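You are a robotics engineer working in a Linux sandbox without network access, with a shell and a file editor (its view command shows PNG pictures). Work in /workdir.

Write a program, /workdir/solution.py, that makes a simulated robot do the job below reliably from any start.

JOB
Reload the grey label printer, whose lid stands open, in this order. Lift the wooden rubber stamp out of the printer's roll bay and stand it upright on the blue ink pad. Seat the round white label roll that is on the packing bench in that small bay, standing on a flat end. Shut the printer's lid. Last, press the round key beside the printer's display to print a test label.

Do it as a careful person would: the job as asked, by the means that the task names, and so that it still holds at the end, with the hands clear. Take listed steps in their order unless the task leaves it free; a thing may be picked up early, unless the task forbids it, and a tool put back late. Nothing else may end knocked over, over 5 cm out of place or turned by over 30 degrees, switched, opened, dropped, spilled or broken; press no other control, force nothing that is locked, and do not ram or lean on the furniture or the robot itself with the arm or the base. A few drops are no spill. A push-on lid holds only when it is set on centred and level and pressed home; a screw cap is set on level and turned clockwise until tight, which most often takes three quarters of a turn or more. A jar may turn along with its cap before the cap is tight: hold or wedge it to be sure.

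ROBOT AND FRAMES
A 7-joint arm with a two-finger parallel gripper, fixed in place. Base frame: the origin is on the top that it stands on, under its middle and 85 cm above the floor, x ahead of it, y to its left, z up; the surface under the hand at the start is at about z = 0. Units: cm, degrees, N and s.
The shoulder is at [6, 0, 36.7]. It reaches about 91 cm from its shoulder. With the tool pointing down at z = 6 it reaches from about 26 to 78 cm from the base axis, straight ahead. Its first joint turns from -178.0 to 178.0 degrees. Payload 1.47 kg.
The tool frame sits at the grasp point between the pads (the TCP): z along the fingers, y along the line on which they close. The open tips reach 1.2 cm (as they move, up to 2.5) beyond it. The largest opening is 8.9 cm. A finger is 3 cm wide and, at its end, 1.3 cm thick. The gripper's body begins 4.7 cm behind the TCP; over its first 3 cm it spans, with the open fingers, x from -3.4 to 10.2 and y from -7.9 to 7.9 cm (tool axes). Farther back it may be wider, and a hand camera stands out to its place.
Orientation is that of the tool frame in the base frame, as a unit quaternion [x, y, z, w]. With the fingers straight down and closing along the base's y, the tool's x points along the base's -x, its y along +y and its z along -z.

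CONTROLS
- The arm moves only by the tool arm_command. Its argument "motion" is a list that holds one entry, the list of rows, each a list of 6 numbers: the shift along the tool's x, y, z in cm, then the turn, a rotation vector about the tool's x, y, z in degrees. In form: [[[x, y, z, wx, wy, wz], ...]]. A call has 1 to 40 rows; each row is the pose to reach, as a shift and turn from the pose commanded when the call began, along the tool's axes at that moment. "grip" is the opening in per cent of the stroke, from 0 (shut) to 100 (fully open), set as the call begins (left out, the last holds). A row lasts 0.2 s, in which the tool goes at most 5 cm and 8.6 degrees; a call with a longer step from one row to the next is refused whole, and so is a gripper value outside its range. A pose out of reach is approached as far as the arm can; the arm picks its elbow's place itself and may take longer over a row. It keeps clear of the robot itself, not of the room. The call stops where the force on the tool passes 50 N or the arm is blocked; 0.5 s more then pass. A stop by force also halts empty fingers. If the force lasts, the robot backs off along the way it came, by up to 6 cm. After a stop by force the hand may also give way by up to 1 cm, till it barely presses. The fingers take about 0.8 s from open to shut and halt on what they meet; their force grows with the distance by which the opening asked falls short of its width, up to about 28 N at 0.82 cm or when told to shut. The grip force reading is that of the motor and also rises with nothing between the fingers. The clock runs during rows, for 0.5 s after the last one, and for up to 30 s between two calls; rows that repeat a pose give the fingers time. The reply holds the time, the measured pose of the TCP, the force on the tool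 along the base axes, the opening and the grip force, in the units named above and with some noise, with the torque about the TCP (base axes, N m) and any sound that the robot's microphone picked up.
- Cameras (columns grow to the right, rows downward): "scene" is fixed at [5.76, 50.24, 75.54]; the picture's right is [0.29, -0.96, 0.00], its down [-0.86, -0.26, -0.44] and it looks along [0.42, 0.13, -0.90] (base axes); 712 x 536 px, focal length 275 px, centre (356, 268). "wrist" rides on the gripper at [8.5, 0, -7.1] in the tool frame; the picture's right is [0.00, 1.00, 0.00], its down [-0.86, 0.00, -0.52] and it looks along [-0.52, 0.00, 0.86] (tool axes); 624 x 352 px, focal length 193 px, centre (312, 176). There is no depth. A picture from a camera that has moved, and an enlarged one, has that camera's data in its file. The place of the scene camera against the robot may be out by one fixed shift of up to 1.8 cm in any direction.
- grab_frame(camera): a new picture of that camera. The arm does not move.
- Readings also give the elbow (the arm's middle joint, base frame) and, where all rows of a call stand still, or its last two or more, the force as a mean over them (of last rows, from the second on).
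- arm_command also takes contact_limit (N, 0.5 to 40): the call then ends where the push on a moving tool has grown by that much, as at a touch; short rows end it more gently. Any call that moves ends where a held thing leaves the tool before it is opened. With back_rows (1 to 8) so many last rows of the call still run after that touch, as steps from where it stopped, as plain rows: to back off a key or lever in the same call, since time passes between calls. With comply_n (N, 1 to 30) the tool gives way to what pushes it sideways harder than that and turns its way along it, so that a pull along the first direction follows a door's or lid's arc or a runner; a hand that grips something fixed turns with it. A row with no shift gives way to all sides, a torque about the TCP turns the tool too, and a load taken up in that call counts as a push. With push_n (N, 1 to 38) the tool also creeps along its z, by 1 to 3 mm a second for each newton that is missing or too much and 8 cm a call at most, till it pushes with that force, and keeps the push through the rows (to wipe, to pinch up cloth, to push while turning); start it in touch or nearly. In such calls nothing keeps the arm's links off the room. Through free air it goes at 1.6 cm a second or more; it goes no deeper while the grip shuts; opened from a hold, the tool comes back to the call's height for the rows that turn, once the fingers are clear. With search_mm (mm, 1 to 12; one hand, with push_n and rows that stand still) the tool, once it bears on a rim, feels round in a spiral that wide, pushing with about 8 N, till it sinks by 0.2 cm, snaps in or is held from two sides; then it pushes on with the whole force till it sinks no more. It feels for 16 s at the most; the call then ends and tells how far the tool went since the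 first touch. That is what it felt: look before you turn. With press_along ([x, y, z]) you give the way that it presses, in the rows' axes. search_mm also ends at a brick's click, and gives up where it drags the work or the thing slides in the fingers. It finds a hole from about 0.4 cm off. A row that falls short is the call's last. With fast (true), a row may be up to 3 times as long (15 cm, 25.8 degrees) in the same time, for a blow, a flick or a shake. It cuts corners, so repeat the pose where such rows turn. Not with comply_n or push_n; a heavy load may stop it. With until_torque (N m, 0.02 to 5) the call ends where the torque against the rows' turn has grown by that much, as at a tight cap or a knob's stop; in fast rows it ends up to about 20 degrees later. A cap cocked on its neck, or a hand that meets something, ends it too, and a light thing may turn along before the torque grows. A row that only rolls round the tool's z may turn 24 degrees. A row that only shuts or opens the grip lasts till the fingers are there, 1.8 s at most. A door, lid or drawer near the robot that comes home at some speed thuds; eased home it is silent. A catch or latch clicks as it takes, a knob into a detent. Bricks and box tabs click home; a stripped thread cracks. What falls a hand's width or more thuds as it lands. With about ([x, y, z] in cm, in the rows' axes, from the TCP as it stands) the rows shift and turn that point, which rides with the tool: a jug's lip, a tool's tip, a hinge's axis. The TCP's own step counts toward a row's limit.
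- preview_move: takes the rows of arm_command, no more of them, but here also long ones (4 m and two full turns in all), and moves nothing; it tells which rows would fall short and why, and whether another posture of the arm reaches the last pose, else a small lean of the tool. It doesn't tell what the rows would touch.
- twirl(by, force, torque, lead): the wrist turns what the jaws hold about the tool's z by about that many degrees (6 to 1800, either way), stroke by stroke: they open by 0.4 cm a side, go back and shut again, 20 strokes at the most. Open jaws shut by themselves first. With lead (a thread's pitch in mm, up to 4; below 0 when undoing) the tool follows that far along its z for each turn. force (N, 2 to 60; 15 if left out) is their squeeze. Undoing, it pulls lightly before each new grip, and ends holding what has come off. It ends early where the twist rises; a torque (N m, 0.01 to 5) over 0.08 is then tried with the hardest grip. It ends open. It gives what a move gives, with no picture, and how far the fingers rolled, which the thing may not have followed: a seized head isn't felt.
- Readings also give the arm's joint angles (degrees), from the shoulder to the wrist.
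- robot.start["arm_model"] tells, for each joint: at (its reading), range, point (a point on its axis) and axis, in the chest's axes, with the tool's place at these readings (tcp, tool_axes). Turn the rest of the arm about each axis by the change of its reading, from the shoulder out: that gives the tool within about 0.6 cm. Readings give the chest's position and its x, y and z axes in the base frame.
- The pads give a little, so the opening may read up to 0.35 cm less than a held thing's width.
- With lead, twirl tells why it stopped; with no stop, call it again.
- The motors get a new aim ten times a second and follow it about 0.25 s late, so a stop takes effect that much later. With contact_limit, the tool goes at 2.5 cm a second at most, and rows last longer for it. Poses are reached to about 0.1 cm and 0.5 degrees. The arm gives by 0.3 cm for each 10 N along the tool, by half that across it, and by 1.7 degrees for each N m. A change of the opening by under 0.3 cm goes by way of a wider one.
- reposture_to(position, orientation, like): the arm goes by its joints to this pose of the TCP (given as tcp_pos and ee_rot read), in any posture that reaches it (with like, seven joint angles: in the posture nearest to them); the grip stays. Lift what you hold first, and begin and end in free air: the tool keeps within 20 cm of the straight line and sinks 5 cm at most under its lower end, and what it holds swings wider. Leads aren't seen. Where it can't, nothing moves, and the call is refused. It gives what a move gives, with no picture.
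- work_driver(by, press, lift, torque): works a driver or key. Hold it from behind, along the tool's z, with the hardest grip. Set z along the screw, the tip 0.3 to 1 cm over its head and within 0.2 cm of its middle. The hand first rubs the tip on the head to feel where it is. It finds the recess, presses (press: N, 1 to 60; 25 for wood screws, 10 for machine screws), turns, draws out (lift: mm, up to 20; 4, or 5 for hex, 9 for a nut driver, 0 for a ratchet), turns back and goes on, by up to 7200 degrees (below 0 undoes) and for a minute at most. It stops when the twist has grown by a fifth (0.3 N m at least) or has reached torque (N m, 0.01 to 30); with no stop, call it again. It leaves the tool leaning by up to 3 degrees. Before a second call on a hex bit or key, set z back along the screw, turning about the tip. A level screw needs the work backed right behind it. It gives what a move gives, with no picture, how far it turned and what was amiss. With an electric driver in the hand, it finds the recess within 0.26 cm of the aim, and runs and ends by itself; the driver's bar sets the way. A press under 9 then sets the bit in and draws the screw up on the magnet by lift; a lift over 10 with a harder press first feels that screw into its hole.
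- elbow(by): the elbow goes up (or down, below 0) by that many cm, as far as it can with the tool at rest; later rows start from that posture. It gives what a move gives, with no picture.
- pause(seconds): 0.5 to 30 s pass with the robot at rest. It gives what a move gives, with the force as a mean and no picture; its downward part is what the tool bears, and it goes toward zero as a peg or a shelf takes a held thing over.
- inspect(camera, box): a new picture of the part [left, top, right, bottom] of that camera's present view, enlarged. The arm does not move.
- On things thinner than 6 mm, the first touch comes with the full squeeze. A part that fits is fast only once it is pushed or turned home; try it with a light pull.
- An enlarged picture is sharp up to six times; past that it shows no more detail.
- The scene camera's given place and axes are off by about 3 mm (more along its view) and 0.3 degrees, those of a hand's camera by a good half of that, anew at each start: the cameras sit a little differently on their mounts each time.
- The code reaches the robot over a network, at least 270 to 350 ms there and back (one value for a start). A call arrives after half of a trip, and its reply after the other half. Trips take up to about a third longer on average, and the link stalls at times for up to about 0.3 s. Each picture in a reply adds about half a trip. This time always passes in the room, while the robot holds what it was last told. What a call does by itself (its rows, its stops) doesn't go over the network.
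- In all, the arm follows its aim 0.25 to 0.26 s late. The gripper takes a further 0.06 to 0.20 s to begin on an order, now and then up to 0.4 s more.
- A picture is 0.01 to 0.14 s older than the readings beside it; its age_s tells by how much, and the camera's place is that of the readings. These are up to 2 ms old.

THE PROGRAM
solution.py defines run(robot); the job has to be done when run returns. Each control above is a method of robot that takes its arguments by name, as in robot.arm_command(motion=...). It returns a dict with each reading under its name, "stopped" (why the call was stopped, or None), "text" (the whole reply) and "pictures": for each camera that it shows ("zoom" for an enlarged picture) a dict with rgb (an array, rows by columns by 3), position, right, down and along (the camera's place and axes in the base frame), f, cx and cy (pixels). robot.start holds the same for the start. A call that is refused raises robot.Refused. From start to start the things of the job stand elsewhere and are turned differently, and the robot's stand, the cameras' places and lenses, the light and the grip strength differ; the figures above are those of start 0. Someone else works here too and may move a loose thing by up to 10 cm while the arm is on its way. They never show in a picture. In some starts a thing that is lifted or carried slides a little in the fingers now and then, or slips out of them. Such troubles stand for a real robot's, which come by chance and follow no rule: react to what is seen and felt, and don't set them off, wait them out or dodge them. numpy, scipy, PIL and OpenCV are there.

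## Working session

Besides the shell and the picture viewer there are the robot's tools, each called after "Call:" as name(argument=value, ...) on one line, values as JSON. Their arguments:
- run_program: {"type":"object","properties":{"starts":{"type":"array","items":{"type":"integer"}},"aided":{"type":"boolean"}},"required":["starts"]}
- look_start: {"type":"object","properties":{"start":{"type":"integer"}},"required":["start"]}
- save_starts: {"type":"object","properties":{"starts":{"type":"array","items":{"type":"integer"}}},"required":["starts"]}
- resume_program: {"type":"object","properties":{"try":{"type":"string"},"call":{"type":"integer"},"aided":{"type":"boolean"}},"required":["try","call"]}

Start 0 reads:
clock: 0.0
tcp_pos: [47.6, 24.2, 40.74]
ee_rot: [0.0, 1.0, 0.0, 0.0]
contact_force: [-0.3, 0.2, -0.1]
ft_torque: [0.03, 0.0, -0.02]
gripper_width: 8.88
finger_force: 0.2
joint angles: [24.1, 0.3, 6.2, 103.3, 0.0, 76.4, -149.8]
elbow: [10.83, 2.78, 66.1]
chest position: [-0.01, 0.02, 36.7]
chest axes: [[1.0, 0.0, 0.0], [0.0, 1.0, 0.0], [0.0, 0.0, 1.0]]
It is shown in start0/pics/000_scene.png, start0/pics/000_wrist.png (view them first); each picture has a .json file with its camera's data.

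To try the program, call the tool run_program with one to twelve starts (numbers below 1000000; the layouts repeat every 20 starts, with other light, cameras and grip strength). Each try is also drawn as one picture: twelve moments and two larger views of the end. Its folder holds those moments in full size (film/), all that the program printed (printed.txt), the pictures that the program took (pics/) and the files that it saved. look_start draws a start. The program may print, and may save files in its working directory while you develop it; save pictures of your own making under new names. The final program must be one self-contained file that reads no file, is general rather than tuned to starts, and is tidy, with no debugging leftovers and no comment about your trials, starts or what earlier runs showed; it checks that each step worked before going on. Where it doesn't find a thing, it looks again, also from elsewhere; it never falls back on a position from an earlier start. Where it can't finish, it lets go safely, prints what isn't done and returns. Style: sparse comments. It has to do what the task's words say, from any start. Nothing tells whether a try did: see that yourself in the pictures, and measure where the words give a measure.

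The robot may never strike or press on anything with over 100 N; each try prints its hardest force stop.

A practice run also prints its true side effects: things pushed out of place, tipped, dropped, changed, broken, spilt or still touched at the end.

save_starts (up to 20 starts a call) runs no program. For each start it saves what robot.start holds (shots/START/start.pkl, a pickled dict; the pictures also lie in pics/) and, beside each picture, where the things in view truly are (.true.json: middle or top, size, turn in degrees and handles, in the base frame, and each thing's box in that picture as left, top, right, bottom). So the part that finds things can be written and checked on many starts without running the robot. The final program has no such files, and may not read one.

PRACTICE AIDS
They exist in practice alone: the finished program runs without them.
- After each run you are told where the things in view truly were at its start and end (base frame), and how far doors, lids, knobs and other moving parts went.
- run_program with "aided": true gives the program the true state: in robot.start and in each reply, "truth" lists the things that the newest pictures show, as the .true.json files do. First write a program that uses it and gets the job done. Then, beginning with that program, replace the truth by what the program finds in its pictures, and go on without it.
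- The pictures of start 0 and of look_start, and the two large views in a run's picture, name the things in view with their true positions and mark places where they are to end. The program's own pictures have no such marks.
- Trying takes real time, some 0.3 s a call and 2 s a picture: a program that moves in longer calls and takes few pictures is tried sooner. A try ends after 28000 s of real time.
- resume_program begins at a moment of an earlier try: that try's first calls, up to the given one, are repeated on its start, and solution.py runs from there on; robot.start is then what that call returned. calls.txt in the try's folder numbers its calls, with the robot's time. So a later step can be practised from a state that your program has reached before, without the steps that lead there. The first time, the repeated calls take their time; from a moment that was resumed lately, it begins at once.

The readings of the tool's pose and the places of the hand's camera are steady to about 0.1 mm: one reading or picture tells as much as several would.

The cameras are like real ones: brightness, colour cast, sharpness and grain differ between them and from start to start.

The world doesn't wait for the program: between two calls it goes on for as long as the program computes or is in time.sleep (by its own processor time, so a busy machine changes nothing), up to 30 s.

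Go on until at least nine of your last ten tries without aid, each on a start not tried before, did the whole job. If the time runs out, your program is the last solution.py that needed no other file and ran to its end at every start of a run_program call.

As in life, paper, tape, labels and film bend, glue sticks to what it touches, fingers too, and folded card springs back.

```bash
cd /workdir && ls -laR . | head -50 && cat start0/pics/*.json; nproc; free -g; python3 -c "import numpy, scipy, cv2, PIL; print(numpy.__version__, scipy.__version__, cv2.__version__, PIL.__version__)"; python3 --version; pip list 2>/dev/null
```

```text
.:
total 16
drwxr-xr-x  4 agent agent 4096 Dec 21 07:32 .
drwxr-xr-x 22 root  root  4096 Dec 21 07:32 ..
drwxr-xr-x  2 agent agent 4096 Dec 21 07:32 pics
drwxr-xr-x  3 agent agent 4096 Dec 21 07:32 start0

./pics:
total 8
drwxr-xr-x 2 agent agent 4096 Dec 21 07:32 .
drwxr-xr-x 4 agent agent 4096 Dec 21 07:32 ..

./start0:
total 12
drwxr-xr-x 3 agent agent 4096 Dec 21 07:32 .
drwxr-xr-x 4 agent agent 4096 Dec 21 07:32 ..
drwxr-xr-x 2 agent agent 4096 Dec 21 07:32 pics

./start0/pics:
total 756
drwxr-xr-x 2 agent agent   4096 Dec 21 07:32 .
drwxr-xr-x 3 agent agent   4096 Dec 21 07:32 ..
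-rw-r--r-- 1 agent agent    192 Jan  1  1970 000_scene.json
-rw-r--r-- 1 agent agent 491768 Jan  1  1970 000_scene.png
-rw-r--r-- 1 agent agent    190 Jan  1  1970 000_wrist.json
-rw-r--r-- 1 agent agent 258792 Jan  1  1970 000_wrist.png
{"position": [5.76, 50.24, 75.54], "right": [0.2945, -0.9557, 0.0], "down": [-0.8559, -0.2637, -0.4447], "along": [0.425, 0.131, -0.8957], "f": 275.4, "cx": 356.0, "cy": 268.0, "age_s": 0.034}{"position": [39.13, 24.21, 47.81], "right": [0.0015, 1.0, 0.0], "down": [0.8557, -0.0012, 0.5174], "along": [0.5174, -0.0007, -0.8557], "f": 193.0, "cx": 312.0, "cy": 176.0, "age_s": 0.024}2
               total        used        free      shared  buff/cache   available
Mem:               3           0           3           0           0           3
Swap:              0           0           0
2.3.5 1.16.1 4.12.0 12.3.0
Python 3.13.15
```

View /workdir/start0/pics/000_scene.png

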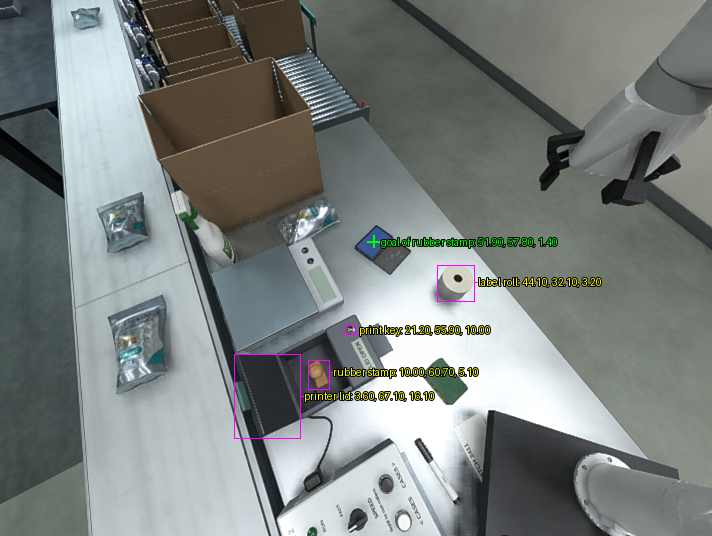

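View /workdir/start0/pics/000_wrist.png

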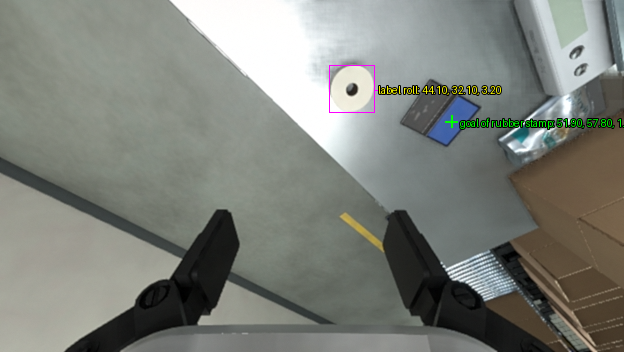

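Call:
save_starts(starts=[0,1,2,3,4,5,6,7,8,9,10,11,12,13,14,15,16,17,18,19])

```text
shots/0: start.pkl, pics/000_scene.true.json, pics/000_wrist.true.json
shots/1: start.pkl, pics/000_scene.true.json, pics/000_wrist.true.json
shots/2: start.pkl, pics/000_scene.true.json, pics/000_wrist.true.json
shots/3: start.pkl, pics/000_scene.true.json, pics/000_wrist.true.json
shots/4: start.pkl, pics/000_scene.true.json, pics/000_wrist.true.json
shots/5: start.pkl, pics/000_scene.true.json, pics/000_wrist.true.json
shots/6: start.pkl, pics/000_scene.true.json, pics/000_wrist.true.json
shots/7: start.pkl, pics/000_scene.true.json, pics/000_wrist.true.json
shots/8: start.pkl, pics/000_scene.true.json, pics/000_wrist.true.json
shots/9: start.pkl, pics/000_scene.true.json, pics/000_wrist.true.json
shots/10: start.pkl, pics/000_scene.true.json, pics/000_wrist.true.json
shots/11: start.pkl, pics/000_scene.true.json, pics/000_wrist.true.json
shots/12: start.pkl, pics/000_scene.true.json, pics/000_wrist.true.json
shots/13: start.pkl, pics/000_scene.true.json, pics/000_wrist.true.json
shots/14: start.pkl, pics/000_scene.true.json, pics/000_wrist.true.json
shots/15: start.pkl, pics/000_scene.true.json, pics/000_wrist.true.json
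shots/16: start.pkl, pics/000_scene.true.json, pics/000_wrist.true.json
shots/17: start.pkl, pics/000_scene.true.json, pics/000_wrist.true.json
shots/18: start.pkl, pics/000_scene.true.json, pics/000_wrist.true.json
shots/19: start.pkl, pics/000_scene.true.json, pics/000_wrist.true.json
```

```bash
cd /workdir && ls -R shots/0; cat shots/0/pics/000_scene.true.json; echo; cat shots/0/pics/000_wrist.true.json; echo; python3 -c "
import pickle
s=pickle.load(open('shots/0/start.pkl','rb'))
for k,v in s.items():
    if k=='pictures':
        for c,p in v.items(): print(c,{kk:(vv if kk!='rgb' else vv.shape) for kk,vv in p.items()})
    else: print(k,v)
"
```

```text
shots/0:
pics
start.pkl

shots/0/pics:
000_scene.json
000_scene.png
000_scene.true.json
000_wrist.json
000_wrist.png
000_wrist.true.json
{"time_s": 0.0, "things": [{"name": "rubber stamp", "centre": [10.0, 60.7, 5.1], "size": [6.2, 3.2, 7.8], "yaw": 45.0, "tilt": 0, "foot_top_z": [1.2, 9.0], "handles": [[10.0, 60.7, 7.3]], "box": [308, 360, 329, 389]}, {"name": "ink pad", "top": [51.9, 57.8, 1.4], "size": [9.6, 5.8], "yaw": 156.0}, {"name": "label roll", "centre": [44.1, 32.1, 3.2], "size": [8.4, 8.0, 6.4], "yaw": 49.0, "tilt": 0, "foot_top_z": [0.0, 6.4], "box": [437, 265, 474, 301]}, {"name": "printer lid", "centre": [3.6, 67.1, 16.1], "handles": [[1.6, 69.1, 22.5]], "moves": "turns", "axis": [-0.71, -0.71, 0.0], "pivot": [5.4, 65.3, 10.4], "now": 110.0, "shut_open": [0.0, 110.0], "box": [234, 354, 300, 438]}, {"name": "print key", "centre": [21.2, 55.9, 10.0], "handles": [[21.2, 55.9, 10.2]], "moves": "slides", "axis": [0.0, 0.0, -1.0], "now": -0.0, "shut_open": [0.0, 0.2], "box": [345, 325, 355, 334]}]}
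{"time_s": 0.0, "things": [{"name": "rubber stamp", "centre": [10.0, 60.7, 5.1], "size": [6.2, 3.2, 7.8], "yaw": 45.0, "tilt": 0, "foot_top_z": [1.2, 9.0], "handles": [[10.0, 60.7, 7.3]]}, {"name": "ink pad", "top": [51.9, 57.8, 1.4], "size": [9.6, 5.8], "yaw": 156.0}, {"name": "label roll", "centre": [44.1, 32.1, 3.2], "size": [8.4, 8.0, 6.4], "yaw": 49.0, "tilt": 0, "foot_top_z": [0.0, 6.4], "box": [329, 65, 374, 112]}, {"name": "printer lid", "centre": [3.6, 67.1, 16.1], "handles": [[1.6, 69.1, 22.5]], "moves": "turns", "axis": [-0.71, -0.71, 0.0], "pivot": [5.4, 65.3, 10.4], "now": 110.0, "shut_open": [0.0, 110.0]}, {"name": "print key", "centre": [21.2, 55.9, 10.0], "handles": [[21.2, 55.9, 10.2]], "moves": "slides", "axis": [0.0, 0.0, -1.0], "now": -0.0, "shut_open": [0.0, 0.2]}]}
stopped None
text clock: 0.0
tcp_pos: [47.6, 24.2, 40.74]
ee_rot: [0.0, 1.0, 0.0, 0.0]
contact_force: [-0.3, 0.2, -0.1]
ft_torque: [0.03, 0.0, -0.02]
gripper_width: 8.88
finger_force: 0.2
joint angles: [24.1, 0.3, 6.2, 103.3, 0.0, 76.4, -149.8]
elbow: [10.83, 2.78, 66.1]
chest position: [-0.01, 0.02, 36.7]
chest axes: [[1.0, 0.0, 0.0], [0.0, 1.0, 0.0], [0.0, 0.0, 1.0]]
clock 0.0
tcp_pos [47.6, 24.2, 40.74]
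ee_rot [0.0, 1.0, 0.0, 0.0]
contact_force [-0.3, 0.2, -0.1]
ft_torque [0.03, 0.0, -0.02]
gripper_width 8.88
finger_force 0.2
joint angles [24.1, 0.3, 6.2, 103.3, 0.0, 76.4, -149.8]
elbow [10.83, 2.78, 66.1]
chest position [-0.01, 0.02, 36.7]
chest axes [[1.0, 0.0, 0.0], [0.0, 1.0, 0.0], [0.0, 0.0, 1.0]]
scene {'position': array([ 5.76, 50.24, 75.54]), 'right': array([ 0.2945, -0.9557,  0.    ]), 'down': array([-0.8559, -0.2637, -0.4447]), 'along': array([ 0.425 ,  0.131 , -0.8957]), 'f': 275.4, 'cx': 356.0, 'cy': 268.0, 'age_s': 0.034, 'rgb': (536, 712, 3)}
wrist {'position': array([39.13, 24.21, 47.81]), 'right': array([0.0015, 1.    , 0.    ]), 'down': array([ 0.8557, -0.0012,  0.5174]), 'along': array([ 5.174e-01, -7.000e-04, -8.557e-01]), 'f': 193.0, 'cx': 312.0, 'cy': 176.0, 'age_s': 0.024, 'rgb': (352, 624, 3)}
arm_model {'at': [24.05, 0.33, 6.18, 103.32, -0.04, 76.35, -149.75], 'range': [[-175.0, 175.0], [-116.0, 118.0], [-175.0, 175.0], [-3.0, 181.0], [-175.0, 175.0], [-95.0, 178.0], [-175.0, 175.0]], 'point': [[6.0, 0.0, 0.0], [6.0, 0.0, 0.0], [6.15, 0.07, 29.3], [10.69, 2.71, 29.27], [41.02, 20.4, 28.72], [41.02, 20.4, 28.72], [47.59, 24.22, 19.02]], 'axis': [[0.0, 0.0, 1.0], [-0.4076, 0.9132, 0.0], [0.0053, 0.0024, 1.0], [-0.5036, 0.8639, 0.0006], [0.8395, 0.4895, -0.236], [-0.5037, 0.8639, -0.0001], [0.0, -0.0001, -1.0]], 'slides': [False, False, False, False, False, False, False], 'tcp': [47.59, 24.22, 4.04], 'tool_axes': [[-1.0, 0.0, 0.0], [0.0, 1.0, -0.0001], [0.0, -0.0001, -1.0]]}
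```

```bash
cd /workdir && python3 -c "
import pickle,json
for i in range(20):
    s=pickle.load(open(f'shots/{i}/start.pkl','rb'))
    t=json.load(open(f'shots/{i}/pics/000_scene.true.json'))
    print('---',i,s['tcp_pos'],s['ee_rot'],s['joint angles'],s['chest position'],s['scene']['position'],s['scene']['along'],s['scene']['f'],s['scene']['rgb'].shape,s['wrist']['f'],s['wrist']['position'])
    for th in t['things']:
        print('   ',{k:v for k,v in th.items() if k not in('moves','shut_open')})
"
python3 -c "
from PIL import Image
for g in range(5):
    im=Image.new('RGB',(712*2,536*2))
    for k in range(4):
        im.paste(Image.open(f'/workdir/shots/{g*4+k}/pics/000_scene.png'),((k%2)*712,(k//2)*536))
    im.save(f'/tmp/m{g}.png')
"
```

```text
Traceback (most recent call last):
  File "<string>", line 6, in <module>
    print('---',i,s['tcp_pos'],s['ee_rot'],s['joint angles'],s['chest position'],s['scene']['position'],s['scene']['along'],s['scene']['f'],s['scene']['rgb'].shape,s['wrist']['f'],s['wrist']['position'])
                                                                                 ~^^^^^^^^^
KeyError: 'scene'
```

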